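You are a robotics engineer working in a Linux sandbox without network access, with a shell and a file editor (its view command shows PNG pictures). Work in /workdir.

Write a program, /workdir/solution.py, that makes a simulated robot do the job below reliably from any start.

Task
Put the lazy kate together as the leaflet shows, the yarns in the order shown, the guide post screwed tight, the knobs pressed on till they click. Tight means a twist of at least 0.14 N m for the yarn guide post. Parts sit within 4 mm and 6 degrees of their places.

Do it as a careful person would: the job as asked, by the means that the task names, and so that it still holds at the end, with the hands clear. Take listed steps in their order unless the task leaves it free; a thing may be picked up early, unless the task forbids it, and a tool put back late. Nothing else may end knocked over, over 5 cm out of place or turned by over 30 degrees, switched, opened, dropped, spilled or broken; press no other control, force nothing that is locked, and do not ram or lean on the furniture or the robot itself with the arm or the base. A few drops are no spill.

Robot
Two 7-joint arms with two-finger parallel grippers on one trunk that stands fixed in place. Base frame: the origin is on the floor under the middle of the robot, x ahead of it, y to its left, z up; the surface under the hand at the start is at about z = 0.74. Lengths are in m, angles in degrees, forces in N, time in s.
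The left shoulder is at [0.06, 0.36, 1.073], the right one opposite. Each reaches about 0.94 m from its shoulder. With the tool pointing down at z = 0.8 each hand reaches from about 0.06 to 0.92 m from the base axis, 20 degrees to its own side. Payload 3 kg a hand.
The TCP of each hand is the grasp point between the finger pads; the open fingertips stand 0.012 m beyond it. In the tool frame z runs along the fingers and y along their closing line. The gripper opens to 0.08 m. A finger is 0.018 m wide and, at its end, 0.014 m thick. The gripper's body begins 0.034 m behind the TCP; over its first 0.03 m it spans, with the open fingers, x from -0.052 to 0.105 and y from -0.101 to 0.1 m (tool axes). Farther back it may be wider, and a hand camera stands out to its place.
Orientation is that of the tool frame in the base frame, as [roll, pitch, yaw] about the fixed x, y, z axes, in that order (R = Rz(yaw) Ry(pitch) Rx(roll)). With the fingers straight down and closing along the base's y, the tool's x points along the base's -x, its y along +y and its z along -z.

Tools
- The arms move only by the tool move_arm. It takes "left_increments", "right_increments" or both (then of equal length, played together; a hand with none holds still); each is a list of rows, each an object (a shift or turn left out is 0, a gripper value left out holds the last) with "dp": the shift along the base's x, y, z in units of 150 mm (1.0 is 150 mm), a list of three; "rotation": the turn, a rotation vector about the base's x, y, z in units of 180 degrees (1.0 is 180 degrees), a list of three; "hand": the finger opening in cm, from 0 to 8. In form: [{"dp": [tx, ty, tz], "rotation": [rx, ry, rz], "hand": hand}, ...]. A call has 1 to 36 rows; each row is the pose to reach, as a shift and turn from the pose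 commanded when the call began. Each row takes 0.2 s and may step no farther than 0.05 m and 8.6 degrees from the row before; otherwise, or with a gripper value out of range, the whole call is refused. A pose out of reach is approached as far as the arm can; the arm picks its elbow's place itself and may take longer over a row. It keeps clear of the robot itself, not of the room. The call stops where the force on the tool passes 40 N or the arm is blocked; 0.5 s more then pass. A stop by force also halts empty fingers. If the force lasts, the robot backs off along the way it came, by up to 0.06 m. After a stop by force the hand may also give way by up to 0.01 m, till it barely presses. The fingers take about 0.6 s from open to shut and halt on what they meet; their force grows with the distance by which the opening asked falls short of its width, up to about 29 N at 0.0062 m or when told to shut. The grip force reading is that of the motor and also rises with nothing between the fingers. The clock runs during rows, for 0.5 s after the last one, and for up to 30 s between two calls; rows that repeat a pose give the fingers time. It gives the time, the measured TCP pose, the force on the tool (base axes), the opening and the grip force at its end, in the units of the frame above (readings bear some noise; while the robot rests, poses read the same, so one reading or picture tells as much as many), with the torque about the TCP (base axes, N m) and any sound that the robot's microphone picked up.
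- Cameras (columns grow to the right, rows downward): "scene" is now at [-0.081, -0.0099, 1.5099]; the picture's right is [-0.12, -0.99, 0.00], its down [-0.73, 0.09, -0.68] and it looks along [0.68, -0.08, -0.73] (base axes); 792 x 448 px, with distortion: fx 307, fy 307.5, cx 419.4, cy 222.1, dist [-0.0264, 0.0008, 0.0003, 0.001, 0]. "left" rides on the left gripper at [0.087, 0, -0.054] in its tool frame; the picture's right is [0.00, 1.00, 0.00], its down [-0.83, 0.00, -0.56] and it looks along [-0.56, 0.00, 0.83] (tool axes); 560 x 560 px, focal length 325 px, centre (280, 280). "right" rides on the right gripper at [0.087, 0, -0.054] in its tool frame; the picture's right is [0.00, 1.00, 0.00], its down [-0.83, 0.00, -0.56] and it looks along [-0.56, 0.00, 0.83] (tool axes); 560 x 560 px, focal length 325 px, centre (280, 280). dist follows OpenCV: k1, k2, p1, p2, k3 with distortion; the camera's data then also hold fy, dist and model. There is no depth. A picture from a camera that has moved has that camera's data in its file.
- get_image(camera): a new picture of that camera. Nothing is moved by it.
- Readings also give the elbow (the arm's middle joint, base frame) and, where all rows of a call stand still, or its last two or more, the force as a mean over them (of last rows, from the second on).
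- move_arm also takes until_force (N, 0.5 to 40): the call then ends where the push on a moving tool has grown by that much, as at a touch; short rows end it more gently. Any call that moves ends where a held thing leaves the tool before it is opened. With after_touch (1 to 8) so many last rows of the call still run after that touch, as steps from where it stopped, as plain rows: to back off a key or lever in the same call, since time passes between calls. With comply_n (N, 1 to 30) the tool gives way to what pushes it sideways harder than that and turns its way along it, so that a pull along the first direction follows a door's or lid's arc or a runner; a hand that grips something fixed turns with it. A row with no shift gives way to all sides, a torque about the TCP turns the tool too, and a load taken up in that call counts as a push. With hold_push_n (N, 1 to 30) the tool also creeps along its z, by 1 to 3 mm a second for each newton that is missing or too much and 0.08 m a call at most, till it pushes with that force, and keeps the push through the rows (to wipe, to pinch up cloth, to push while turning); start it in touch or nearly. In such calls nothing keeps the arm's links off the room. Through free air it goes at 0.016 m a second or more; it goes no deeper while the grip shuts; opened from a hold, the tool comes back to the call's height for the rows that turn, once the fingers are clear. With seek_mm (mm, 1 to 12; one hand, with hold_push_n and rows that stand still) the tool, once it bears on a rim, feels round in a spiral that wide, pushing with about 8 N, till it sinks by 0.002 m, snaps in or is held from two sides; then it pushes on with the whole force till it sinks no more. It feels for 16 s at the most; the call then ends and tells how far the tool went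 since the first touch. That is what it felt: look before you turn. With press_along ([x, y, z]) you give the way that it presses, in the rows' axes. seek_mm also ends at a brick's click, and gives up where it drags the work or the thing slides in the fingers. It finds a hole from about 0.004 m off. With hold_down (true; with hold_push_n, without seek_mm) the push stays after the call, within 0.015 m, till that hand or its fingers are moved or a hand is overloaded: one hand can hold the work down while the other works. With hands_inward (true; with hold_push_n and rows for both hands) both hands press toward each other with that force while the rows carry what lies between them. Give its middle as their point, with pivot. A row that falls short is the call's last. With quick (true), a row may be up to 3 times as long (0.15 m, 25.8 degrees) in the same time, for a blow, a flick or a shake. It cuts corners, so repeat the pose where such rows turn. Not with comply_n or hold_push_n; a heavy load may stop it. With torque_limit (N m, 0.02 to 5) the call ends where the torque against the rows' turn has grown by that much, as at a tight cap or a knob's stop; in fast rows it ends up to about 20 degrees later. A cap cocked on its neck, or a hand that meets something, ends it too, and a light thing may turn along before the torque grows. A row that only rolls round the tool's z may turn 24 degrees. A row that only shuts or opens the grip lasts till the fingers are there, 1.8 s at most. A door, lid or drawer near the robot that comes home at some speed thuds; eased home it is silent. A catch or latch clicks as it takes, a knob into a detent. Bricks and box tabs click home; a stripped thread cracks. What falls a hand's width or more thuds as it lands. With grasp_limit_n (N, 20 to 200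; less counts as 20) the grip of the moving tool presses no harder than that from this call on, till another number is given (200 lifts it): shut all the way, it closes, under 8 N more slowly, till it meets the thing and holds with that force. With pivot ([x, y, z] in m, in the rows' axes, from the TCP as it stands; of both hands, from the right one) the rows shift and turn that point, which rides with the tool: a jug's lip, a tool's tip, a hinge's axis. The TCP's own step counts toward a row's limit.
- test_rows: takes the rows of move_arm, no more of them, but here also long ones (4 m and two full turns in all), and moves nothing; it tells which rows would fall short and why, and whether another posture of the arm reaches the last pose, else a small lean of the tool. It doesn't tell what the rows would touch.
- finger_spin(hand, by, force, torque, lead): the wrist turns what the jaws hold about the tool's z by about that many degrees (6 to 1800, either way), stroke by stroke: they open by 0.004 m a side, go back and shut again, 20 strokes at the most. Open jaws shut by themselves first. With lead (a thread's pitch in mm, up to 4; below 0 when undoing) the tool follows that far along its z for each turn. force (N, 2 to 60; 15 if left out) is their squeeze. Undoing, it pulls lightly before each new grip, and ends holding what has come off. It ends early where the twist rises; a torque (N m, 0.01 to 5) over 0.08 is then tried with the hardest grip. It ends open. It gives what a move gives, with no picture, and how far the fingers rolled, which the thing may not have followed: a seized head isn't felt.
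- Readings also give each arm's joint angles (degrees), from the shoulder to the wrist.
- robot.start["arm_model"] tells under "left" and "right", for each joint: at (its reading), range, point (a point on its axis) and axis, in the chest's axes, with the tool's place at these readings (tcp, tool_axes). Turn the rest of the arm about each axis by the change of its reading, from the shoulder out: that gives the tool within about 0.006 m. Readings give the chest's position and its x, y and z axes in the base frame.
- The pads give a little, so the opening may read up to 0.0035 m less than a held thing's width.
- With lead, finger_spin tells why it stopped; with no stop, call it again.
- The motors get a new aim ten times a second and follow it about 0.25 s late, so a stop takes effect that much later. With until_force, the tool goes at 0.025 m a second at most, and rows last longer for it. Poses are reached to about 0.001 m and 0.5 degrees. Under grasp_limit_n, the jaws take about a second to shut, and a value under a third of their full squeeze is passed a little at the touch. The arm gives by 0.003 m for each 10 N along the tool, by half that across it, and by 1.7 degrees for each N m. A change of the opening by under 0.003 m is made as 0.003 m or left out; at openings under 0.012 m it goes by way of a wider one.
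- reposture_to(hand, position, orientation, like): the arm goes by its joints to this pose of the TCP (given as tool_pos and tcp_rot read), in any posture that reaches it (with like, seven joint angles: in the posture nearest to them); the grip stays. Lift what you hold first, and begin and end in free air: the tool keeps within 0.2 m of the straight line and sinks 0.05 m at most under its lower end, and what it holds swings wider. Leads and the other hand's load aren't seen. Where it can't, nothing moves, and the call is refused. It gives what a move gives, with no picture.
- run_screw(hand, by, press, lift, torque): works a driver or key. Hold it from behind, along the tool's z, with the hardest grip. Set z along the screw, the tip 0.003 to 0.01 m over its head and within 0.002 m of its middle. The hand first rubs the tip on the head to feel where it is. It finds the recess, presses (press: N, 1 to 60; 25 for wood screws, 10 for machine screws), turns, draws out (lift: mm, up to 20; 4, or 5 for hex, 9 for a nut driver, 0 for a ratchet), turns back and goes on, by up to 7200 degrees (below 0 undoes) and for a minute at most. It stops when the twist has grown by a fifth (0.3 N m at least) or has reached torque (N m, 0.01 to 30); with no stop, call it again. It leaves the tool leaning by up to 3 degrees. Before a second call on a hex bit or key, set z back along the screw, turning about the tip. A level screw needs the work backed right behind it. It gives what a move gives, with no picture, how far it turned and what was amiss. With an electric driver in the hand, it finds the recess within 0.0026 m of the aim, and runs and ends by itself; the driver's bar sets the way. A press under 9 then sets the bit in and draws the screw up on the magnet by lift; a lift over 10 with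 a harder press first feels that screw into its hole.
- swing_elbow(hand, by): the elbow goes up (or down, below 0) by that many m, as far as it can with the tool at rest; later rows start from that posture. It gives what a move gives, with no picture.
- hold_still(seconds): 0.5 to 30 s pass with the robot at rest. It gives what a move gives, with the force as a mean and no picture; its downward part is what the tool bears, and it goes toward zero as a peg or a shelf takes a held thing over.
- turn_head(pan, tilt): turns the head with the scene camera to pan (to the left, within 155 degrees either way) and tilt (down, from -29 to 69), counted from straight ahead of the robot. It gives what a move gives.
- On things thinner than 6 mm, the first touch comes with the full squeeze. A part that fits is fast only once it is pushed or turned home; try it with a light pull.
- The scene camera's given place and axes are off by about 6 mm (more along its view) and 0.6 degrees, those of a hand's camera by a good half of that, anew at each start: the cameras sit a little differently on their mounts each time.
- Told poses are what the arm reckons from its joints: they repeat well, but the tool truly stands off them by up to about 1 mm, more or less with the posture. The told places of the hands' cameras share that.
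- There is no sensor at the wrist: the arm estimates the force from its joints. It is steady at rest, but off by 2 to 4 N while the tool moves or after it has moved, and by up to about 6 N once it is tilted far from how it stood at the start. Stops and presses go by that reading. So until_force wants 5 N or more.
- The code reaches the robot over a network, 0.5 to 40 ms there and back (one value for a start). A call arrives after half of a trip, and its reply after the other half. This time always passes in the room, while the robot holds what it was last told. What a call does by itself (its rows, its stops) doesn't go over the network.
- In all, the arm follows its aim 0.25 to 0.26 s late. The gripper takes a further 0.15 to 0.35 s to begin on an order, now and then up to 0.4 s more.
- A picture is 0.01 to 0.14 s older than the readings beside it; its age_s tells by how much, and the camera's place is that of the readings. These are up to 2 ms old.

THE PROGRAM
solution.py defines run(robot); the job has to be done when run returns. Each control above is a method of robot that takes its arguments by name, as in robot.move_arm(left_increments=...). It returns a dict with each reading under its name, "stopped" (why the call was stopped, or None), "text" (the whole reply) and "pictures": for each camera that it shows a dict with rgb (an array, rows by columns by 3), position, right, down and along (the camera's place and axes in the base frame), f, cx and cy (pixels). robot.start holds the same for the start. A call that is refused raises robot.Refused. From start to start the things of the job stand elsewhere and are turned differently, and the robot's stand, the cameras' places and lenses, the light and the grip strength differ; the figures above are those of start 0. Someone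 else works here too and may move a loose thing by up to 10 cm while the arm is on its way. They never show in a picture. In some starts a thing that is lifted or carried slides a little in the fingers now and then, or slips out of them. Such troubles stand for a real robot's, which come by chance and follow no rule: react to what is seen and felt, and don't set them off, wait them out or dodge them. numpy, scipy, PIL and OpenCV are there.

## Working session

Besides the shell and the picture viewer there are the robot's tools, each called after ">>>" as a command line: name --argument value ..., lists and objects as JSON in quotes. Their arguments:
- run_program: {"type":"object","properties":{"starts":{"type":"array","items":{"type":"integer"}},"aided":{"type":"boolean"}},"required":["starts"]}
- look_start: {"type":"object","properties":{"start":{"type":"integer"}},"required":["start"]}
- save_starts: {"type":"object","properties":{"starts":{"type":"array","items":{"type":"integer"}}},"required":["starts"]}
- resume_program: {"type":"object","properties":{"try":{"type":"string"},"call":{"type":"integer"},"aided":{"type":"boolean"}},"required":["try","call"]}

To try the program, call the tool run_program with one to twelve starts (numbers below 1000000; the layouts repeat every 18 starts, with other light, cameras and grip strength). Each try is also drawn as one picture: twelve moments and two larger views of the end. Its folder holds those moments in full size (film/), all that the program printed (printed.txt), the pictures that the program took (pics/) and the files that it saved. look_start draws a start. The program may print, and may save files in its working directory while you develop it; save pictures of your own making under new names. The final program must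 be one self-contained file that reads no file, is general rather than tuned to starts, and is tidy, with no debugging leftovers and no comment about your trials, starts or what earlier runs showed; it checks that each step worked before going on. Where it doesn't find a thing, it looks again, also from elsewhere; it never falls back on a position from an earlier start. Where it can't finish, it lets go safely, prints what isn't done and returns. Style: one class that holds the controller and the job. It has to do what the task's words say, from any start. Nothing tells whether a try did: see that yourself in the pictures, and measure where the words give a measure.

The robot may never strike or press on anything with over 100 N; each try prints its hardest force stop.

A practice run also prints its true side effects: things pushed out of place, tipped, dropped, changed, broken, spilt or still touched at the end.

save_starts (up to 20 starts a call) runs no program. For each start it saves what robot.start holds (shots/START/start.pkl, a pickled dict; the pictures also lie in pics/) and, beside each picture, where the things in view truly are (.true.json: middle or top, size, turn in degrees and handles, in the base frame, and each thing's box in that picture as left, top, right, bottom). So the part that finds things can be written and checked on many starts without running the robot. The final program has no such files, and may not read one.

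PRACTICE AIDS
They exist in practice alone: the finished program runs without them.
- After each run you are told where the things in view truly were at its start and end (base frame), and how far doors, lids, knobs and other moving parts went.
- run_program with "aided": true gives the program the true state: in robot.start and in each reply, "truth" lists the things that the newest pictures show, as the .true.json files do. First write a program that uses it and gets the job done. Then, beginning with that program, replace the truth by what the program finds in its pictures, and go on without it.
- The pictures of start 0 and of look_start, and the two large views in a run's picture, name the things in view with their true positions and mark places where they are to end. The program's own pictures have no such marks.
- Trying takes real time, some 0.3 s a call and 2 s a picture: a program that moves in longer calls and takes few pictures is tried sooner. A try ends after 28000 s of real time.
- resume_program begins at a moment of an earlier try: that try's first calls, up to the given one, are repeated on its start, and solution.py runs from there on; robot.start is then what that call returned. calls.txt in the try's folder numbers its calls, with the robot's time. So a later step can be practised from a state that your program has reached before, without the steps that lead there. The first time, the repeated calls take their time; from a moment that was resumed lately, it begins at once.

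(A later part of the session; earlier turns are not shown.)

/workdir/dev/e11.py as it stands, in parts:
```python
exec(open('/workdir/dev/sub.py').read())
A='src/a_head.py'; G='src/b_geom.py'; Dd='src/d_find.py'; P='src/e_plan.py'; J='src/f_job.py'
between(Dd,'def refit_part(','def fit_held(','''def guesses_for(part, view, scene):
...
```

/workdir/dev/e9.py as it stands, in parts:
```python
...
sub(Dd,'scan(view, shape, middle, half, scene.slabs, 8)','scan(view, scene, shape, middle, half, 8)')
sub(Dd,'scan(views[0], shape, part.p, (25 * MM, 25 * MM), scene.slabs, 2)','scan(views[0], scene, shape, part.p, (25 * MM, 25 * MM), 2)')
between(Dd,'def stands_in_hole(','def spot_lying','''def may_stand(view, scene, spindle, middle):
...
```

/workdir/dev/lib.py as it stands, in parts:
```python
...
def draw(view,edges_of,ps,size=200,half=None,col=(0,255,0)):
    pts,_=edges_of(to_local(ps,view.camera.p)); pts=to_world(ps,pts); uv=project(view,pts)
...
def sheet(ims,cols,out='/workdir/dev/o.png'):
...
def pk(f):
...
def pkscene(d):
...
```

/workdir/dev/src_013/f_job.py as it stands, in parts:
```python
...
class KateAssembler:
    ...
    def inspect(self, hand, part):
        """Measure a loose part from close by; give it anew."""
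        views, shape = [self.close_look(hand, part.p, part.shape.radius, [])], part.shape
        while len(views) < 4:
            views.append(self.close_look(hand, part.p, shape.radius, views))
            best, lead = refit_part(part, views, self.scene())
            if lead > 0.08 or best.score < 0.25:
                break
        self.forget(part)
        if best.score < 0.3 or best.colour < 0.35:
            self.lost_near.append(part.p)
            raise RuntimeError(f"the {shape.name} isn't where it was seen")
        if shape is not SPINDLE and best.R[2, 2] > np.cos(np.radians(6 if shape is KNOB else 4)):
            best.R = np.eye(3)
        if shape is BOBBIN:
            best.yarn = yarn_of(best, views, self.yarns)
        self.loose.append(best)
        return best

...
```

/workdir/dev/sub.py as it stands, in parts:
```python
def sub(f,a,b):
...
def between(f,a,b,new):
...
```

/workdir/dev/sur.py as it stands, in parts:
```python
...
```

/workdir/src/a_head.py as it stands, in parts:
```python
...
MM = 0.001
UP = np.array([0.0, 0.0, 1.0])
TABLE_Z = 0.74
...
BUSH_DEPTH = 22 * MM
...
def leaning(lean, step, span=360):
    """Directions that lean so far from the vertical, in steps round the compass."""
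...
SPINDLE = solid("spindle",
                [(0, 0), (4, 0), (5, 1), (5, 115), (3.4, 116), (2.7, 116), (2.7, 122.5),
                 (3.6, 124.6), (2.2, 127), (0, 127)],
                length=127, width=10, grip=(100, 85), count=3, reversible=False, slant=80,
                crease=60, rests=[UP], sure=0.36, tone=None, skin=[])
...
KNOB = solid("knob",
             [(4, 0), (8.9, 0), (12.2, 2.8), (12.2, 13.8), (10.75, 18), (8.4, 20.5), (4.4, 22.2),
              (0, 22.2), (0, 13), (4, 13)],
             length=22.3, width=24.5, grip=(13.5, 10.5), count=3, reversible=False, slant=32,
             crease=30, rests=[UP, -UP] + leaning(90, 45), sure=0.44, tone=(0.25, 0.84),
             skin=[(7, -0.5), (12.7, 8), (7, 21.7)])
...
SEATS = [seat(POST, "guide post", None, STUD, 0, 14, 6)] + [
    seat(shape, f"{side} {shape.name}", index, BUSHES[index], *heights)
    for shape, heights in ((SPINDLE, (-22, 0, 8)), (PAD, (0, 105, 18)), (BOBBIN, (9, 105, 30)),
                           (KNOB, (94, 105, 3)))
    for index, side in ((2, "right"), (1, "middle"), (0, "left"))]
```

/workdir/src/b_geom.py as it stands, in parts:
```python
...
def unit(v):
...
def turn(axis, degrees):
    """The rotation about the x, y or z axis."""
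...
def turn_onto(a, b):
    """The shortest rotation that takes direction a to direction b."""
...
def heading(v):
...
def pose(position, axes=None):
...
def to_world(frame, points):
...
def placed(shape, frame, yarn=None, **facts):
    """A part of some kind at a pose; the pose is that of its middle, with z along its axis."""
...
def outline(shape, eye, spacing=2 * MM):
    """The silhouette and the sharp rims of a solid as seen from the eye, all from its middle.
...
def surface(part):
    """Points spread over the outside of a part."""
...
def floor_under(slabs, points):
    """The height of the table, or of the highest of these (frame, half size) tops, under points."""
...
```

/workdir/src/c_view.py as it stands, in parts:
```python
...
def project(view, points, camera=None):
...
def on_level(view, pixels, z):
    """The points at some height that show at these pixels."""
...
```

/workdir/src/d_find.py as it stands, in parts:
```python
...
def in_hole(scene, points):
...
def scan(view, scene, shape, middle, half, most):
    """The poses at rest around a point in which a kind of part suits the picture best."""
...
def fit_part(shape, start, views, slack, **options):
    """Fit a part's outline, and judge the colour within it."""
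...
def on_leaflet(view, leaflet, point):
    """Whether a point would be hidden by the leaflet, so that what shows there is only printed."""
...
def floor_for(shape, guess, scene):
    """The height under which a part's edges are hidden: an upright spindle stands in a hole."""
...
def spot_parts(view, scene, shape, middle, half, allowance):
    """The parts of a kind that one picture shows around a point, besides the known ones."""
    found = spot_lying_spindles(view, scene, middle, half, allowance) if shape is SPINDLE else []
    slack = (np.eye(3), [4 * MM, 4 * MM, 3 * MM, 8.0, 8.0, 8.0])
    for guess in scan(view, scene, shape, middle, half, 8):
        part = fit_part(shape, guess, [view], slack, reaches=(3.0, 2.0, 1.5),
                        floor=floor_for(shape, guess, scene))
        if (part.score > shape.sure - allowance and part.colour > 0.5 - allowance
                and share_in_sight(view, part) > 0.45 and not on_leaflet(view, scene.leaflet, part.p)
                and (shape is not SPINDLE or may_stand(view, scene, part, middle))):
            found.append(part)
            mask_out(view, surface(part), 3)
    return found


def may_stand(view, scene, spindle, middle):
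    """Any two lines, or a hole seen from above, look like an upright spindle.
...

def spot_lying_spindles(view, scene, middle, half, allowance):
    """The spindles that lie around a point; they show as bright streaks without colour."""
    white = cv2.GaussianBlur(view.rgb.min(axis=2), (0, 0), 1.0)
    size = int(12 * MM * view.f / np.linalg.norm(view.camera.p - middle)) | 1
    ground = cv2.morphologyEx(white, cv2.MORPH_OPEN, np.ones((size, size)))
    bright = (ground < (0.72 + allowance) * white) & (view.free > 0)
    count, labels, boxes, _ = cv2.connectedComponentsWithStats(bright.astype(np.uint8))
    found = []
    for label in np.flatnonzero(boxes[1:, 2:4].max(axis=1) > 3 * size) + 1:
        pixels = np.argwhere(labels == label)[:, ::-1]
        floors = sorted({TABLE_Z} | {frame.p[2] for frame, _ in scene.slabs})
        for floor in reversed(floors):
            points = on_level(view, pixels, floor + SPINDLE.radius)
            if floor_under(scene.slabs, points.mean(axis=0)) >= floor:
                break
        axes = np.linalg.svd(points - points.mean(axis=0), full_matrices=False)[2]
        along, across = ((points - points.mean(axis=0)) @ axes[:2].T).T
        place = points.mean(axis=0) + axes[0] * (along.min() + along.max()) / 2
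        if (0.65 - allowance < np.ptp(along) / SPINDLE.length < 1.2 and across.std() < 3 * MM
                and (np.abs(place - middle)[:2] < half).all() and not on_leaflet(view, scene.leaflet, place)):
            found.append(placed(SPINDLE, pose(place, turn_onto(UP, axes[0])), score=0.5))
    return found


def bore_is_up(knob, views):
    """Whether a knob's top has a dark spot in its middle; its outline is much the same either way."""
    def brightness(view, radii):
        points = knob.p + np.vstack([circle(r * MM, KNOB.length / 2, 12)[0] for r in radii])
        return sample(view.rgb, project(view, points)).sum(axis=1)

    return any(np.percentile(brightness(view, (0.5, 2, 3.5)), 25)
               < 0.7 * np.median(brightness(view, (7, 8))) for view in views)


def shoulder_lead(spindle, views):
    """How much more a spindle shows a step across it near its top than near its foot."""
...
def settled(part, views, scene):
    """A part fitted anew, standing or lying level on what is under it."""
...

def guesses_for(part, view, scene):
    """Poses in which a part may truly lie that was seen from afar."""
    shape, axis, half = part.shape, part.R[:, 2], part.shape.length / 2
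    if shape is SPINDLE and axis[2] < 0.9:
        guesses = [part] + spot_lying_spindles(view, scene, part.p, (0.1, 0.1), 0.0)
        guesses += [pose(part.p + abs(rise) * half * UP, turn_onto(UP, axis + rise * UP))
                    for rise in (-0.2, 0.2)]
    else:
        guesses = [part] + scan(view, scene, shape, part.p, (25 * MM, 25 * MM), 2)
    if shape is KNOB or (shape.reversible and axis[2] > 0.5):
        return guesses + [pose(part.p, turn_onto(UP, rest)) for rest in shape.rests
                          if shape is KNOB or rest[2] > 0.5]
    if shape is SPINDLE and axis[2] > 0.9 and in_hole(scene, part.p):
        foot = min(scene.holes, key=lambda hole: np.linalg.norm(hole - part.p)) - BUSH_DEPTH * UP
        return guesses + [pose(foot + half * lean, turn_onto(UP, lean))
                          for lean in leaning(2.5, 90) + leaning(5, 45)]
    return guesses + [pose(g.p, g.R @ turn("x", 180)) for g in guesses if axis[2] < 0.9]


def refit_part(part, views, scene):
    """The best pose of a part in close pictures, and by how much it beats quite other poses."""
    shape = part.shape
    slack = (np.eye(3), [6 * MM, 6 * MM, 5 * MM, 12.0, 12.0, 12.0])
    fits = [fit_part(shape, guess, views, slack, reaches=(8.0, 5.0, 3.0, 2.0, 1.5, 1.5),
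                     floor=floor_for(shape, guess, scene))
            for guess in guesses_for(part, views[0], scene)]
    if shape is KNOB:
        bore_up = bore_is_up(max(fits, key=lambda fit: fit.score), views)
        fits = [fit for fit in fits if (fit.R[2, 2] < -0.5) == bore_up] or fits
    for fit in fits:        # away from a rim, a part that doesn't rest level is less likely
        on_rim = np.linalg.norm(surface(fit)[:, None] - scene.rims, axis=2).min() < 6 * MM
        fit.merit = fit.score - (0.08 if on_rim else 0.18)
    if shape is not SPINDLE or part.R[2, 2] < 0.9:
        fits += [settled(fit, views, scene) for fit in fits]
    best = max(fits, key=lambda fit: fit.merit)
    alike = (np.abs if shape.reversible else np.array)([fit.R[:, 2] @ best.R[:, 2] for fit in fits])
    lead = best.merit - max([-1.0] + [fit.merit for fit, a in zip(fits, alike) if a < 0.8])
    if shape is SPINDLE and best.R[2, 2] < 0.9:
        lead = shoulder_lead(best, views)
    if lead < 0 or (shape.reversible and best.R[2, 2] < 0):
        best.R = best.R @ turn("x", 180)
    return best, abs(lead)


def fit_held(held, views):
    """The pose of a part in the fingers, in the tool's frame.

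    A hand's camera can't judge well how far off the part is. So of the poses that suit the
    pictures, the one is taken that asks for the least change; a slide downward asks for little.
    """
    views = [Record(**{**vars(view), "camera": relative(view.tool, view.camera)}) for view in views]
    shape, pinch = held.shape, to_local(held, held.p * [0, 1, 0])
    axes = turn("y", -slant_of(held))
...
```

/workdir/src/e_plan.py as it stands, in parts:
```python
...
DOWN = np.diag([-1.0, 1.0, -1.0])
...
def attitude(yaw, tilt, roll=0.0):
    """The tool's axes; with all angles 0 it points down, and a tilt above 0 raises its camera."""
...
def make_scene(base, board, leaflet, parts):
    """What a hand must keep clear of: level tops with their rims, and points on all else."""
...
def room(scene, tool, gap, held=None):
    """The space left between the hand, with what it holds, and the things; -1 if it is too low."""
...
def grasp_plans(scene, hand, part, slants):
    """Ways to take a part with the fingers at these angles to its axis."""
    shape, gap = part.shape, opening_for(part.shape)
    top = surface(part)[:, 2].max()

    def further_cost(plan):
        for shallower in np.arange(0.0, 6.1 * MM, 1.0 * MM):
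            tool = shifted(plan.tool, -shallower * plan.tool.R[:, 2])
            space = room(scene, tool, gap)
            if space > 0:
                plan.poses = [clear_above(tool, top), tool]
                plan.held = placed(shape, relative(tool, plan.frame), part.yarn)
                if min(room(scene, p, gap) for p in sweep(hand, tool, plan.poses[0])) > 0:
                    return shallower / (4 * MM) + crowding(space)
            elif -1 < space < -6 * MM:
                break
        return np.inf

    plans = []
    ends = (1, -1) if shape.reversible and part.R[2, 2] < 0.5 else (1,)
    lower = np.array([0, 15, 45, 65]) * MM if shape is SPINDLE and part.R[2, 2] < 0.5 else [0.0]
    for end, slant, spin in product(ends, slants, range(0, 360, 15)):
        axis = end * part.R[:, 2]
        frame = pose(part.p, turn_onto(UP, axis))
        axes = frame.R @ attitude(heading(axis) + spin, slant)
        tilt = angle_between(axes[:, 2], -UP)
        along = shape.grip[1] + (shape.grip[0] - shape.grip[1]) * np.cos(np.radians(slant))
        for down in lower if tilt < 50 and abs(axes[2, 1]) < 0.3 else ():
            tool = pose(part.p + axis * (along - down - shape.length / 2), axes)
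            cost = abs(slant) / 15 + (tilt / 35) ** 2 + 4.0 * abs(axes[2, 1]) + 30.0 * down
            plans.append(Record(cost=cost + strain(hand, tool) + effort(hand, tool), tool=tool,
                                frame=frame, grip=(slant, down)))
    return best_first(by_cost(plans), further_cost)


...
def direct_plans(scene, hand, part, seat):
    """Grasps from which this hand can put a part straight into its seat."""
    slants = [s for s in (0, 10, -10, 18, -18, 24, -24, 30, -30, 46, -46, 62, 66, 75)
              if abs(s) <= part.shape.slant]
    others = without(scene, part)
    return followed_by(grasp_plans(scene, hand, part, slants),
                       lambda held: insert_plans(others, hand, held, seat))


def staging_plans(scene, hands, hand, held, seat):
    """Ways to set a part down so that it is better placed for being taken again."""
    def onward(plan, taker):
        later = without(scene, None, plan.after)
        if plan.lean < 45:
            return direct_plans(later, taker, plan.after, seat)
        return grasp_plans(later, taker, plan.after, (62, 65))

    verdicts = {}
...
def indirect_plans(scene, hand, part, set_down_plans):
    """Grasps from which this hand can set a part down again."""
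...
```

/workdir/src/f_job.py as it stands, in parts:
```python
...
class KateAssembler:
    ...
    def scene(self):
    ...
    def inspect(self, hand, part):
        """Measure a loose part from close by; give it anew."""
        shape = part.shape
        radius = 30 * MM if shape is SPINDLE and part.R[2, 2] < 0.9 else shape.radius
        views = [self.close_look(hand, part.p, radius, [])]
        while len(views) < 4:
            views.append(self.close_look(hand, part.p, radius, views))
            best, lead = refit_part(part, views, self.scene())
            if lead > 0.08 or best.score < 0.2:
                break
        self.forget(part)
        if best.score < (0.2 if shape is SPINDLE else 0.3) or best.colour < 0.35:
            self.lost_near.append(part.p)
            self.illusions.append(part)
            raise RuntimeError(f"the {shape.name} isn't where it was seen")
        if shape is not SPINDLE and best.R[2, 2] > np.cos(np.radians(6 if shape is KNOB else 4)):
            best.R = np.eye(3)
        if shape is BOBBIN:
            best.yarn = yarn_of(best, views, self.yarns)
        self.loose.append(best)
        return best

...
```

```bash
cd /workdir; cat > dev/lg.sh <<'E'
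#!/bin/sh
# lg.sh run from-pattern lines
grep -v "^ *$" /workdir/runs/$1/printed.txt | sed -n "/$2/,\$p" | grep -v "   ! \|  base\|exam\|lower:" | sed 's/yNone //; s/, /,/g' | cut -c1-${4:-150} | uniq | head -$3
E
chmod +x dev/lg.sh; dev/lg.sh 015_start4 CHAOS 26; echo; dev/lg.sh 015_start10 CHAOS 200 | tail -n +14 | head -24; echo; dev/lg.sh 015_start17 CHAOS 100 | tail -14 | head -8
```

```text
[332|42] CHAOS drop spindle [0.645,0.053,0.919]
[336|42] LOST spindle [0.646,0.053,0.919] gap 0.0
Setback: the spindle has slipped out of the fingers
[341|42]   TRUTH moved steel spindle [0.736,0.043,0.753] T 90 yaw 88.0
[341|42]   TRUTH moved lazy kate leaflet [0.895,0.043,0.873] T 0 yaw -86.0
[347|44]   refit 2 spindle [0.6843,0.2981,0.8139] ax[0.0,0.01,1.0] s0.51/1.00 err[-0.7,-1.9,-0.1] T0 lead 1.33
[360|45] PICKED spindle left gap 0.0101
[366|47]   held s0.49 [-2.2,-0.8,37.0] d [-2.1,-0.8,-0.0] slant 0.5 (was 0.0) roll -0.2 err[-0.4,-1.7,-0.6] T0 TRUE[-1.6,0.8,36.4] T0
The right spindle is in its place.
[392|51]   refit 2 spindle [0.6785,0.2928,0.8181] ax[0.07,0.05,1.0] s0.12/1.00 err[-6.5,-62.2,4.1] T0 lead 1.04
Setback: the spindle isn't where it was seen
[406|55]   spot spindle [0.732,0.043,0.7539] ax[1.0,-0.02,-0.0] s0.50/0.00 err[-4.0,-1.0,0.9] T90
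[414|57]   refit 2 spindle [0.684,0.3534,0.8137] ax[0.0,0.0,1.0] s0.49/1.00 err[-1.0,-1.6,-0.3] T0 lead 1.31
[425|58] PICKED spindle left gap 0.0099
[431|58] CHAOS drop spindle [0.62,0.024,0.918]
[435|58] LOST spindle [0.62,0.025,0.968] gap 0.0
Setback: the spindle has slipped out of the fingers
[441|58]   TRUTH moved steel spindle [0.618,0.095,0.783] T 90 yaw -178.0
[441|59]   spot spindle [0.6167,0.0933,0.7828] ax[-0.06,1.0,-0.0] s0.50/0.00 err[-1.3,-1.7,-0.2] T90
[447|61]   refit 2 spindle [0.6166,0.0936,0.7824] ax[-0.05,1.0,0.0] s0.36/1.00 err[-1.4,-1.4,-0.6] T90 lead 0.44
[454|63]   refit 2 knob [0.5821,0.2311,0.7596] ax[-0.0,0.0,1.0] s0.69/0.69 err[-0.9,-0.9,0.6] T0 lead 0.41
[467|64] PICKED knob left gap 0.0241
[469|65]   held s0.74 [-1.5,-0.8,3.1] d [-2.0,-0.8,1.1] slant -0.0 (was 0.0) roll 0.1 err[0.1,-1.9,-1.2] T0 TRUE[0.2,0.1,1.9] T0
[475|65] SET DOWN knob [0.5947,0.2781,0.7603] ax[0.0,0.0,1.0] s0.00/0.00 err[-0.3,0.1,-27.7] T0
[477|65]   TRUTH moved end knob [0.595,0.279,0.759] T 0 yaw 92.0
[481|67]   refit 2 spindle [0.6165,0.0936,0.7826] ax[-0.05,1.0,0.0] s0.33/1.00 err[-1.5,-1.4,-0.4] T90 lead 0.43

Setback: the spindle has slipped out of the fingers
[386|48]   TRUTH moved steel spindle [0.661,0.053,0.811] T 0 yaw -90.0
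[386|49]   spot spindle [0.66,0.0545,0.8101] ax[0.03,-0.01,1.0] s0.58/1.00 err[-1.0,1.5,-0.9] T0
[392|51]   refit 2 spindle [0.6615,0.0537,0.8104] ax[0.0,-0.0,1.0] s0.50/1.00 err[0.5,0.7,-0.6] T0 lead 1.32
[402|52] PICKED spindle left gap 0.0099
[408|54]   held s0.48 [-0.3,0.5,35.9] d [-0.2,0.5,0.0] slant 0.2 (was 0.0) roll 0.2 err[0.4,-0.1,-1.5] T0 TRUE[-0.5,0.1,34.4] T0
The middle spindle is in its place.
[432|58]   refit 2 spindle [0.685,0.2049,0.8131] ax[0.01,0.0,1.0] s0.57/1.00 err[0.0,-0.1,-0.9] T0 lead 1.39
[444|59] PICKED spindle left gap 0.0099
[448|59] CHAOS drop spindle [0.615,-0.04,0.917]
[453|59] LOST spindle [0.615,-0.041,0.967] gap 0.0
Setback: the spindle has slipped out of the fingers
[459|59]   TRUTH moved steel spindle [0.687,-0.025,0.769] T 107 yaw -77.0
[459|60]   spot spindle [0.6821,-0.0316,0.753] ax[0.92,0.39,-0.0] s0.50/0.00 err[-4.9,-6.6,-16.0] T107
[466|62]   refit 2 spindle [0.6802,-0.0392,0.7529] ax[-0.87,-0.49,-0.0] s0.22/1.00 err[-6.8,-14.2,-16.1] T107 lead 0.04
[466|62]   unreachable left [([0.693,-0.022,0.844],[43.0,16.0,0.0])]
[466|62]   unreachable left [([0.69,-0.019,0.844],[58.0,16.0,0.0])]
[469|63]   refit 3 spindle [0.6802,-0.0392,0.7529] ax[0.87,0.5,0.0] s0.20/1.00 err[-6.8,-14.2,-16.1] T107 lead 0.00
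[477|64]   refit 4 spindle [0.6801,-0.0394,0.7528] ax[-0.87,-0.5,-0.0] s0.17/1.00 err[-6.9,-14.4,-16.2] T107 lead 0.04
Setback: the spindle isn't where it was seen
[481|65]   spot spindle [0.688,-0.0284,0.753] ax[0.93,0.37,0.0] s0.50/0.00 err[1.0,-3.4,-16.0] T107
[484|66]   spot spindle [0.6826,-0.023,0.753] ax[0.96,0.26,0.0] s0.50/0.00 err[-4.4,2.0,-16.0] T107
[489|67]   spot spindle [0.6816,-0.031,0.753] ax[-0.93,-0.38,-0.0] s0.50/0.00 err[-5.4,-6.0,-16.0] T107
[493|68]   spot spindle [0.683,-0.0264,0.753] ax[0.94,0.33,0.0] s0.50/0.00 err[-4.0,-1.4,-16.0] T107

[544|80]   refit 2 spindle [0.724,-0.0262,0.7531] ax[1.0,0.01,0.0] s0.41/1.00 err[1.0,-1.2,0.1] T90 lead 0.12
Setback: the left spindle can't be got at
[550|82]   refit 2 spindle [0.7241,-0.026,0.7531] ax[1.0,0.01,-0.0] s0.41/1.00 err[1.1,-1.0,0.1] T90 lead 0.15
Setback: the left spindle can't be got at
[556|84]   refit 2 spindle [0.7241,-0.0259,0.7531] ax[1.0,0.01,0.0] s0.45/1.00 err[1.1,-0.9,0.1] T90 lead 0.14
Setback: the left spindle can't be got at
[563|86]   refit 2 spindle [0.724,-0.0261,0.7531] ax[1.0,0.01,-0.0] s0.44/1.00 err[1.0,-1.1,0.1] T90 lead 0.14
Setback: the left spindle can't be got at
```

```bash
cd /workdir && grep "spot spindle" runs/015_start4/printed.txt | head -4 | cut -c1-130; cat > dev/e12.py <<'E'
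exec(open('/workdir/dev/sub.py').read())
A='src/a_head.py'; G='src/b_geom.py'; Dd='src/d_find.py'; P='src/e_plan.py'; J='src/f_job.py'
between(Dd,'def spot_lying_spindles(','def bore_is_up(','''def streaks(view, scene, middle, half, allowance):
    """For each bright, colourless streak around a point, the lying spindles that would explain it.

    They come likeliest first: with one end on a floor, and the other one as low as suits its length.
    """
    white = cv2.GaussianBlur(view.rgb.min(axis=2), (0, 0), 1.0)
    size = int(12 * MM * view.f / np.linalg.norm(view.camera.p - middle)) | 1
    ground = cv2.morphologyEx(white, cv2.MORPH_OPEN, np.ones((size, size)))
    bright = (ground < (0.72 + allowance) * white) & (view.free > 0)
    _, labels, boxes, _ = cv2.connectedComponentsWithStats(bright.astype(np.uint8))
    levels = TABLE_Z + SPINDLE.radius + np.array([0, 8, 22, 37, 48, 60]) * MM
    for label in np.flatnonzero(boxes[1:, 2:4].max(axis=1) > 3 * size) + 1:
        pixels = np.argwhere(labels == label)[:, ::-1]
        axes = np.linalg.svd(pixels - pixels.mean(axis=0), full_matrices=False)[2]
        along, across = axes @ (pixels - pixels.mean(axis=0)).T
        tips = pixels.mean(axis=0) + np.outer([along.min(), along.max()], axes[0])
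        spindles = []
        for heights in product(levels, levels) if across.std() < size / 4 else ():
            ends = on_level(view, tips, np.c_[list(heights)])
            line, place = ends[1] - ends[0], ends.mean(axis=0)
            length = np.linalg.norm(line) / SPINDLE.length
            gap = (ends[:, 2] - floor_under(scene.slabs, ends)).min() - SPINDLE.radius
            if (abs(gap) < 5 * MM and 0.65 - allowance < length < 1.15
                    and (np.abs(place - middle)[:2] < half).all()
                    and not on_leaflet(view, scene.leaflet, place)):
                spindles.append(placed(SPINDLE, pose(place, turn_onto(UP, line)), score=0.5,
                                       doubt=abs(length - 1) + 5 * abs(line[2])))
        if spindles:
            yield sorted(spindles, key=lambda spindle: spindle.doubt)


''')
sub(Dd,'''    found = spot_lying_spindles(view, scene, middle, half, allowance) if shape is SPINDLE else []
''','''    found = []
    if shape is SPINDLE:
        found += [spindles[0] for spindles in streaks(view, scene, middle, half, allowance)]
''')
sub(Dd,'''        guesses = [part] + spot_lying_spindles(view, scene, part.p, (0.1, 0.1), 0.0)
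        guesses += [pose(part.p + abs(rise) * half * UP, turn_onto(UP, axis + rise * UP))
                    for rise in (-0.2, 0.2)]
''','''        guesses = sum((found for view in views[:2] for found in
                       streaks(view, scene, part.p, (0.1, 0.1), 0.0)), [part])
''')
sub(Dd,'def guesses_for(part, view, scene):','def guesses_for(part, views, scene):')
sub(Dd,'scan(view, scene, shape, part.p, (25','scan(views[0], scene, shape, part.p, (25')
sub(Dd,'guesses_for(part, views[0], scene)','guesses_for(part, views, scene)')
sub(Dd,'''    return found


def may_stand''','''    return [part for i, part in enumerate(found) if not any(
        np.linalg.norm(part.p - other.p) < shape.radius + 15 * MM
        for other in scene.parts + found[:i] if other.shape is shape)]


def may_stand''')
sub(P,'''np.arange(0.0, 6.1 * MM, 1.0 * MM):''','''np.arange(0.0, (11.1 if thin else 6.1) * MM, MM):''')
sub(P,'''    top = surface(part)[:, 2].max()
''','''    top, thin = surface(part)[:, 2].max(), shape is SPINDLE and part.R[2, 2] < 0.5
''')
sub(P,'''    lower = np.array([0, 15, 45, 65]) * MM if shape is SPINDLE and part.R[2, 2] < 0.5 else [0.0]
''','''    lower = np.array([0, 15, 45, 65] if thin else [0]) * MM
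''')
sub(P,'46, -46, 62, 66, 75)','46, -46, 62, 66, 75, 82)')
sub(A,'reversible=False, slant=80','reversible=False, slant=85')
sub(P,'''        return grasp_plans(later, taker, plan.after, (62, 65))''','''        if held.shape is SPINDLE:
            return direct_plans(later, taker, plan.after, seat)
        return grasp_plans(later, taker, plan.after, (62, 65))''')
sub(P,'''        if plan.lean < 45:
            return direct_plans(later, taker, plan.after, seat)
        if held.shape is SPINDLE:
''','''        if plan.lean < 45 or held.shape is SPINDLE:
''')
E
python3 dev/e12.py
cat > dev/k6.py <<'E'
exec(open('/workdir/dev/sur.py').read())
import time
def hands(): return [Record(name=n,side=s,shoulder=np.array([.06,.36*s,1.073]),tool=pose([.45,.3*s,1.0],DOWN),held=None) for n,s in(('right',-1),('left',1))]
for run,n,seat in [('015_start10',62,3),('015_start4',61,2),('015_start17',80,3),('014_start8',62,3),('015_start4',55,3),('013_start113',44,1)]:
    vs=[pk(f'runs/{run}/v{k:03d}.pk') for k in(n-1,n)]; sc=pkscene(vs[1].d)
    t=[t for t in vs[1].d['truth'] if 'spindle' in t['name'] and t['tilt']>45][-1]; c=np.array(t['centre'])
    g=[s[0] for s in streaks(vs[1],sc,c,(.06,.06),0)] or [p for p in sc.parts if p.shape is SPINDLE and p.R[2,2]<.5]
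    t0=time.time(); r,l=refit_part(g[0],vs,sc); print(run,t['tilt'],'err',((r.p-c)*1000).round(1),r.R[:,2].round(2),'s%.2f lead %.2f'%(r.score,l),'%.1fs'%(time.time()-t0))
    sc=make_scene(sc.base,sc.board,sc.leaflet,[p for p in sc.parts if np.linalg.norm(p.p-c)>.03]+[r]); H=hands(); S=SEATS[seat]
    for h in H:
        t0=time.time(); d=list(islice(direct_plans(sc,h,r,S),1)); t1=time.time()
        i=[] if d else list(islice(indirect_plans(sc,h,r,lambda s,hh,held:staging_plans(s,H,hh,held,S)),1))
        print('   ',h.name,[(k,p.grip,round(p.cost,1),(p.held.p*1000).round(0)) for k,L in(('direct',d),('indirect',i)) for p in L],'%.1fs %.1fs'%(t1-t0,time.time()-t1))
E
timeout 550 python3 dev/k6.py
```

```text
[69|18]   spot spindle [0.6867, 0.3042, 0.8166] ax[-0.0, 0.01, 1.0] s0.38/1.00 yNone err[1.7, 4.2, 2.6] T0
[69|18]   spot spindle [0.6815, 0.3513, 0.8167] ax[-0.0, -0.01, 1.0] s0.44/1.00 yNone err[-3.5, -3.7, 2.7] T0
[72|19]   spot spindle [0.6841, 0.2435, 0.8163] ax[-0.01, 0.01, 1.0] s0.54/1.00 yNone err[-0.9, -1.5, 2.3] T0
[72|19]   spot spindle [0.68, 0.2994, 0.8166] ax[-0.03, -0.01, 1.0] s0.43/1.00 yNone err[-5.0, -0.6, 2.6] T0
015_start10 107 err [ -0.8  -2.4 -15.8] [-0.95 -0.32  0.  ] s0.20 lead 0.29 2.0s
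    right [('direct', (82, np.float64(0.015)), np.float64(12.7), array([-9., -0., 11.]))] 0.3s 0.0s
    left [('direct', (82, np.float64(0.015)), np.float64(13.4), array([-9., -0., 11.]))] 0.3s 0.0s
015_start4 90 err [-1.4 -1.4 -0.6] [-0.05  1.    0.  ] s0.36 lead 0.44 1.8s
    right [('indirect', (-90, np.float64(0.0)), np.float64(16.7), array([21., -0.,  9.]))] 0.0s 2.3s
    left [('direct', (75, np.float64(0.0)), np.float64(12.0), array([-25.,   0.,  18.]))] 0.7s 0.0s
015_start17 90 err [ 1.  -1.2  0.1] [1.   0.01 0.  ] s0.41 lead 0.11 2.3s
    right [('indirect', (-90, np.float64(0.0)), np.float64(17.0), array([22.,  0.,  9.]))] 0.1s 7.5s
    left [('indirect', (-90, np.float64(0.015)), np.float64(17.9), array([7., 0., 9.]))] 0.1s 3.9s
014_start8 90 err [ 0.4  3.1 -1.3] [ 0.  1. -0.] s0.28 lead 0.16 1.3s
    right [] 0.0s 0.1s
    left [] 0.1s 0.1s
015_start4 90 err [0.7 1.8 0.5] [ 1.   -0.03  0.  ] s0.35 lead 0.10 2.4s
    right [('indirect', (-90, np.float64(0.045)), np.float64(18.9), array([-24.,   0.,   9.]))] 0.1s 3.0s
    left [('indirect', (-90, np.float64(0.0)), np.float64(16.8), array([22.,  0.,  9.]))] 0.1s 5.5s
013_start113 90 err [ 1.9 -1.6  0. ] [-0.86 -0.52 -0.  ] s0.35 lead 0.14 2.1s
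    right [] 0.1s 0.1s
    left [] 0.1s 0.1s
```

```bash
cd /workdir && cat > dev/k7.py <<'E'
exec(open('/workdir/dev/sur.py').read())
vs=[pk(f'runs/015_start10/v{k:03d}.pk') for k in(60,61,62)]; sc=pkscene(vs[1].d); c=np.array([.687,-.025,.769])
tr=pose(c,turn_onto(UP,unit(np.array([.93,.22,-.29]))))
for v in vs: print([[(p.p.round(3),p.R[:,2].round(2)) for p in s[:3]] for s in streaks(v,sc,c,(.1,.1),0)])
f=fit_part(SPINDLE,tr,vs[1:],(np.eye(3),[6*MM]*3+[12]*3),reaches=(8.,5,3,2,1.5)); print(f.p,f.R[:,2],f.score)
sheet([draw(v,lambda e:outline(SPINDLE,e,4*MM),f,420,half=170 if v is not vs[0] else None) for v in vs],3)
v=pk('runs/013_start113/v044.pk'); sc=pkscene(v.d); r=placed(SPINDLE,pose([.595,-.2186,.783],turn_onto(UP,unit(np.array([-.86,-.52,0])))))
sc=make_scene(sc.base,sc.board,sc.leaflet,sc.parts+[r]); print([(p.shape.name,p.p.round(3)) for p in sc.parts if np.linalg.norm(p.p-r.p)<.2])
for d in (85,40,20):
  for s in (90,75):
    t=pose(r.p+r.R[:,2]*(d*MM-.0635),r.R@attitude(heading(r.R[:,2])+0,s))
    for sp in range(0,360,15):
        ax=r.R@attitude(sp,s)
        if ax[2,2]<-.9 and abs(ax[2,1])<.1: print(d,s,[round(1000*room(sc,pose(t.p-k*MM*ax[:,2],ax),.024),1) for k in (7,8,9,10,11)])
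E
python3 dev/k7.py
```

```text
[[(array([ 0.677, -0.029,  0.768]), array([ 0.91,  0.29, -0.29])), (array([ 0.673, -0.027,  0.779]), array([ 0.86,  0.21, -0.46])), (array([ 0.675, -0.028,  0.773]), array([ 0.89,  0.25, -0.38]))]]
[[(array([ 0.678, -0.022,  0.782]), array([-0.88, -0.48, -0.  ])), (array([ 0.682, -0.025,  0.774]), array([-0.9 , -0.41,  0.12])), (array([ 0.685, -0.027,  0.768]), array([-0.91, -0.34,  0.23]))]]
[[(array([ 0.685, -0.027,  0.782]), array([-0.97, -0.24,  0.  ])), (array([ 0.684, -0.026,  0.774]), array([-0.96, -0.26,  0.11])), (array([ 0.686, -0.028,  0.788]), array([-0.97, -0.22, -0.08]))]]
[ 0.68711667 -0.02531201  0.76779491] [ 0.92707291  0.25098396 -0.27846522] 0.2308419649061811
[('bobbin', array([ 0.603, -0.332,  0.789])), ('knob', array([ 0.49 , -0.177,  0.751])), ('cork pad', array([ 0.485, -0.065,  0.751])), ('guide post', array([ 0.577, -0.12 ,  0.805])), ('spindle', array([ 0.595, -0.219,  0.783]))]
85 90 [-1000.0, -1000.0, np.float64(-6.1), np.float64(-5.2), np.float64(-4.3)]
85 75 [-1000.0, -1000.0, -1000.0, -1000.0, np.float64(-9.1)]
40 90 [-1000.0, -1000.0, np.float64(-12.9), np.float64(-13.9), np.float64(-14.9)]
40 75 [-1000.0, -1000.0, -1000.0, -1000.0, np.float64(-7.3)]
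20 90 [-1000.0, -1000.0, np.float64(-12.9), np.float64(-13.9), np.float64(-14.9)]
20 75 [-1000.0, -1000.0, -1000.0, -1000.0, np.float64(-15.2)]
```

View /workdir/dev/o.png

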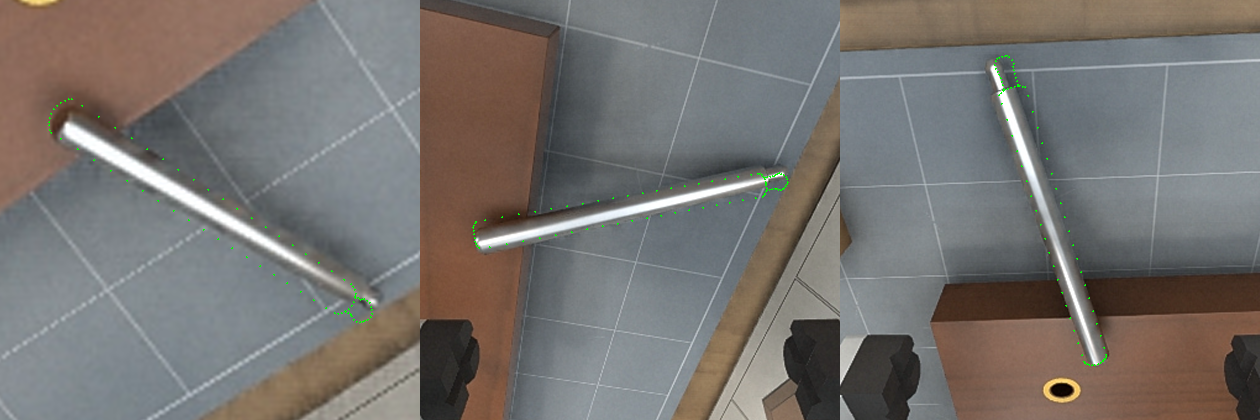

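```bash
cd /workdir && cat > dev/e13.py <<'E'
exec(open('/workdir/dev/sub.py').read())
A='src/a_head.py'; G='src/b_geom.py'; Dd='src/d_find.py'; P='src/e_plan.py'; J='src/f_job.py'
sub(Dd,'''def streaks(view, scene, middle, half, allowance):
    """For each bright, colourless streak around a point, the lying spindles that would explain it.

    They come likeliest first: with one end on a floor, and the other one as low as suits its length.
    """''','''def lying_spindles(view, scene, middle, half, allowance):
    """The spindles that lie around a point, each with the pixels of its ends.

    They show as bright streaks without colour. One end is taken to be on a floor, and the other
    one as level with it as suits the streak's length.
    """''')
sub(Dd,'''                                       doubt=abs(length - 1) + 5 * abs(line[2])))
        if spindles:
            yield sorted(spindles, key=lambda spindle: spindle.doubt)
''','''                                       tips=tips, doubt=abs(length - 1) + 5 * abs(line[2])))
        if spindles:
            yield min(spindles, key=lambda spindle: spindle.doubt)
''')
sub(Dd,'''    found = []
    if shape is SPINDLE:
        found += [spindles[0] for spindles in streaks(view, scene, middle, half, allowance)]
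''','''    found = list(lying_spindles(view, scene, middle, half, allowance)) if shape is SPINDLE else []
''')
between(Dd,'def guesses_for(','def fit_held(','''def refit_lying_spindle(part, views, scene):
    """A lying spindle's pose in close pictures, and how clearly they show which end is its top.

    It mirrors what it lies on, so its streak tells more than its outline does.
    """
    def frame_of(x):
        return pose(part.p + x[:3] * MM, turn_onto(UP, part.R @ [x[3], x[4], 100.0]))

    def misses(x):
        frame, errors = frame_of(x), [0.05 * x]
        for view, tips in streaks:
            a, b = project(view, to_world(frame, np.outer([-0.5, 0.5], SPINDLE.length * UP)))
            along = unit(b - a)
            errors += [(tips - a) @ [along[1], -along[0]], 0.2 * (tips - (a + b) / 2).mean(axis=0)]
        return np.concatenate(errors)

    streaks = [(view, found.tips) for view in views
               for found in lying_spindles(view, scene, part.p, (60 * MM, 60 * MM), 0.0)
               if abs(found.R[:, 2] @ part.R[:, 2]) > 0.8]
    guess = frame_of(least_squares(misses, np.zeros(5), loss="soft_l1").x)
    slack = (guess.R, [1.5 * MM, 1.5 * MM, 5 * MM, 1.5, 1.5, 1.0])
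    fits = [fit_part(SPINDLE, pose(to_world(guess, slide * MM * UP), guess.R @ turn("x", flip)), views, slack)
            for slide, flip in product((-8, -4, 0, 4, 8), (0, 180))]
    best = max(fits, key=lambda fit: fit.score)
    level = settled(best, views, scene)
    if np.linalg.norm(level.p - best.p) < 3 * MM and abs(best.R[2, 2]) < 0.05:
        best = level
    lead = shoulder_lead(best, views)
    best.R = best.R @ turn("x", 180 * (lead < 0))
    best.score += 0.1 if streaks else -0.1
    return best, abs(lead) * (len(streaks) > 1)


def guesses_for(part, view, scene):
    """Poses in which a part may truly lie that was seen from afar."""
    shape = part.shape
    guesses = [part] + scan(view, scene, shape, part.p, (25 * MM, 25 * MM), 2)
    if shape is KNOB or (shape.reversible and part.R[2, 2] > 0.5):
        return guesses + [pose(part.p, turn_onto(UP, rest)) for rest in shape.rests
                          if shape is KNOB or rest[2] > 0.5]
    if shape is SPINDLE and in_hole(scene, part.p):
        foot = min(scene.holes, key=lambda hole: np.linalg.norm(hole - part.p)) - BUSH_DEPTH * UP
        return guesses + [pose(foot + lean * shape.length / 2, turn_onto(UP, lean))
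                          for lean in leaning(2.5, 90) + leaning(5, 45)]
    return guesses + [pose(g.p, g.R @ turn("x", 180)) for g in guesses if g.R[2, 2] < 0.5]


def refit_part(part, views, scene):
    """The best pose of a part in close pictures, and by how much it beats quite other poses."""
    shape = part.shape
    if shape is SPINDLE and part.R[2, 2] < 0.9:
        return refit_lying_spindle(part, views, scene)
    slack = (np.eye(3), [6 * MM, 6 * MM, 5 * MM, 12.0, 12.0, 12.0])
    fits = [fit_part(shape, guess, views, slack, reaches=(8.0, 5.0, 3.0, 2.0, 1.5, 1.5),
                     floor=floor_for(shape, guess, scene))
            for guess in guesses_for(part, views[0], scene)]
    if shape is KNOB:
        bore_up = bore_is_up(max(fits, key=lambda fit: fit.score), views)
        fits = [fit for fit in fits if (fit.R[2, 2] < -0.5) == bore_up] or fits
    for fit in fits:        # away from a rim, a part that doesn't rest level is less likely
        on_rim = np.linalg.norm(surface(fit)[:, None] - scene.rims, axis=2).min() < 6 * MM
        fit.merit = fit.score - (0.08 if on_rim else 0.18)
    if shape is not SPINDLE:
        fits += [settled(fit, views, scene) for fit in fits]
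    best = max(fits, key=lambda fit: fit.merit)
    alike = (np.abs if shape.reversible else np.array)([fit.R[:, 2] @ best.R[:, 2] for fit in fits])
    if shape.reversible and best.R[2, 2] < 0:
        best.R = best.R @ turn("x", 180)
    return best, best.merit - max([-1.0] + [fit.merit for fit, a in zip(fits, alike) if a < 0.8])


''')
sub(P,'[0, 15, 45, 65] if thin','[0, 15, 45, 65, -15, -25] if thin')
sub(P,'+ 30.0 * down','+ 30.0 * abs(down)')
sub(J,'if best.score < (0.2 if shape is SPINDLE else 0.3) or best.colour < 0.35:','if best.score < 0.3 or best.colour < 0.35:')
sub('dev/k6.py','[s[0] for s in streaks(vs[1],sc,c,(.06,.06),0)]','list(lying_spindles(vs[1],sc,c,(.06,.06),0))')
E
python3 dev/e13.py; timeout 550 python3 dev/k6.py | sed 's/np.float64//g; s/array//g'
```

```text
015_start10 107 err [ 0.2  0.9 -0.8] [ 0.91  0.3  -0.29] s0.47 lead 0.06 0.4s
    right [('indirect', (-90, (0.065)), (19.2), ([-44.,  -0.,  11.]))] 0.1s 6.8s
    left [('indirect', (-90, (0.065)), (19.5), ([-44.,  -0.,  11.]))] 0.1s 4.4s
015_start4 90 err [-1.3 -1.4 -0.4] [-0.05  1.    0.  ] s0.45 lead 0.43 0.3s
    right [('indirect', (-90, (0.0)), (16.7), ([22.,  0.,  9.]))] 0.0s 6.9s
    left [('direct', (75, (0.0)), (12.0), ([-25.,  -0.,  18.]))] 1.5s 0.0s
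015_start17 90 err [ 1.3 -0.9 -0.4] [ 1.   -0.02  0.09] s0.45 lead 0.14 0.4s
    right [('indirect', (-90, (0.0)), (16.4), ([21.,  0.,  8.]))] 0.1s 7.2s
    left [('indirect', (-90, (0.0)), (17.2), ([21.,  0.,  8.]))] 0.1s 3.6s
014_start8 90 err [-0.1  0.3 -1.2] [-0.02  1.   -0.  ] s0.33 lead 0.00 0.3s
    right [] 0.0s 0.1s
    left [] 0.1s 0.1s
015_start4 90 err [0.5 1.8 0.5] [ 1.   -0.03  0.  ] s0.44 lead 0.10 0.4s
    right [('indirect', (-90, (0.045)), (18.9), ([-24.,  -0.,   9.]))] 0.1s 4.2s
    left [('indirect', (-90, (0.0)), (16.8), ([22., -0.,  9.]))] 0.1s 11.2s
013_start113 90 err [ 2.  -1.6  0. ] [-0.86 -0.52 -0.  ] s0.44 lead 0.15 0.4s
    right [('direct', (62, (-0.025)), (10.4), ([-47.,  -0.,  32.]))] 1.0s 0.0s
    left [('direct', (-46, (-0.025)), (11.5), ([41., -0., 48.]))] 0.9s 0.0s
```

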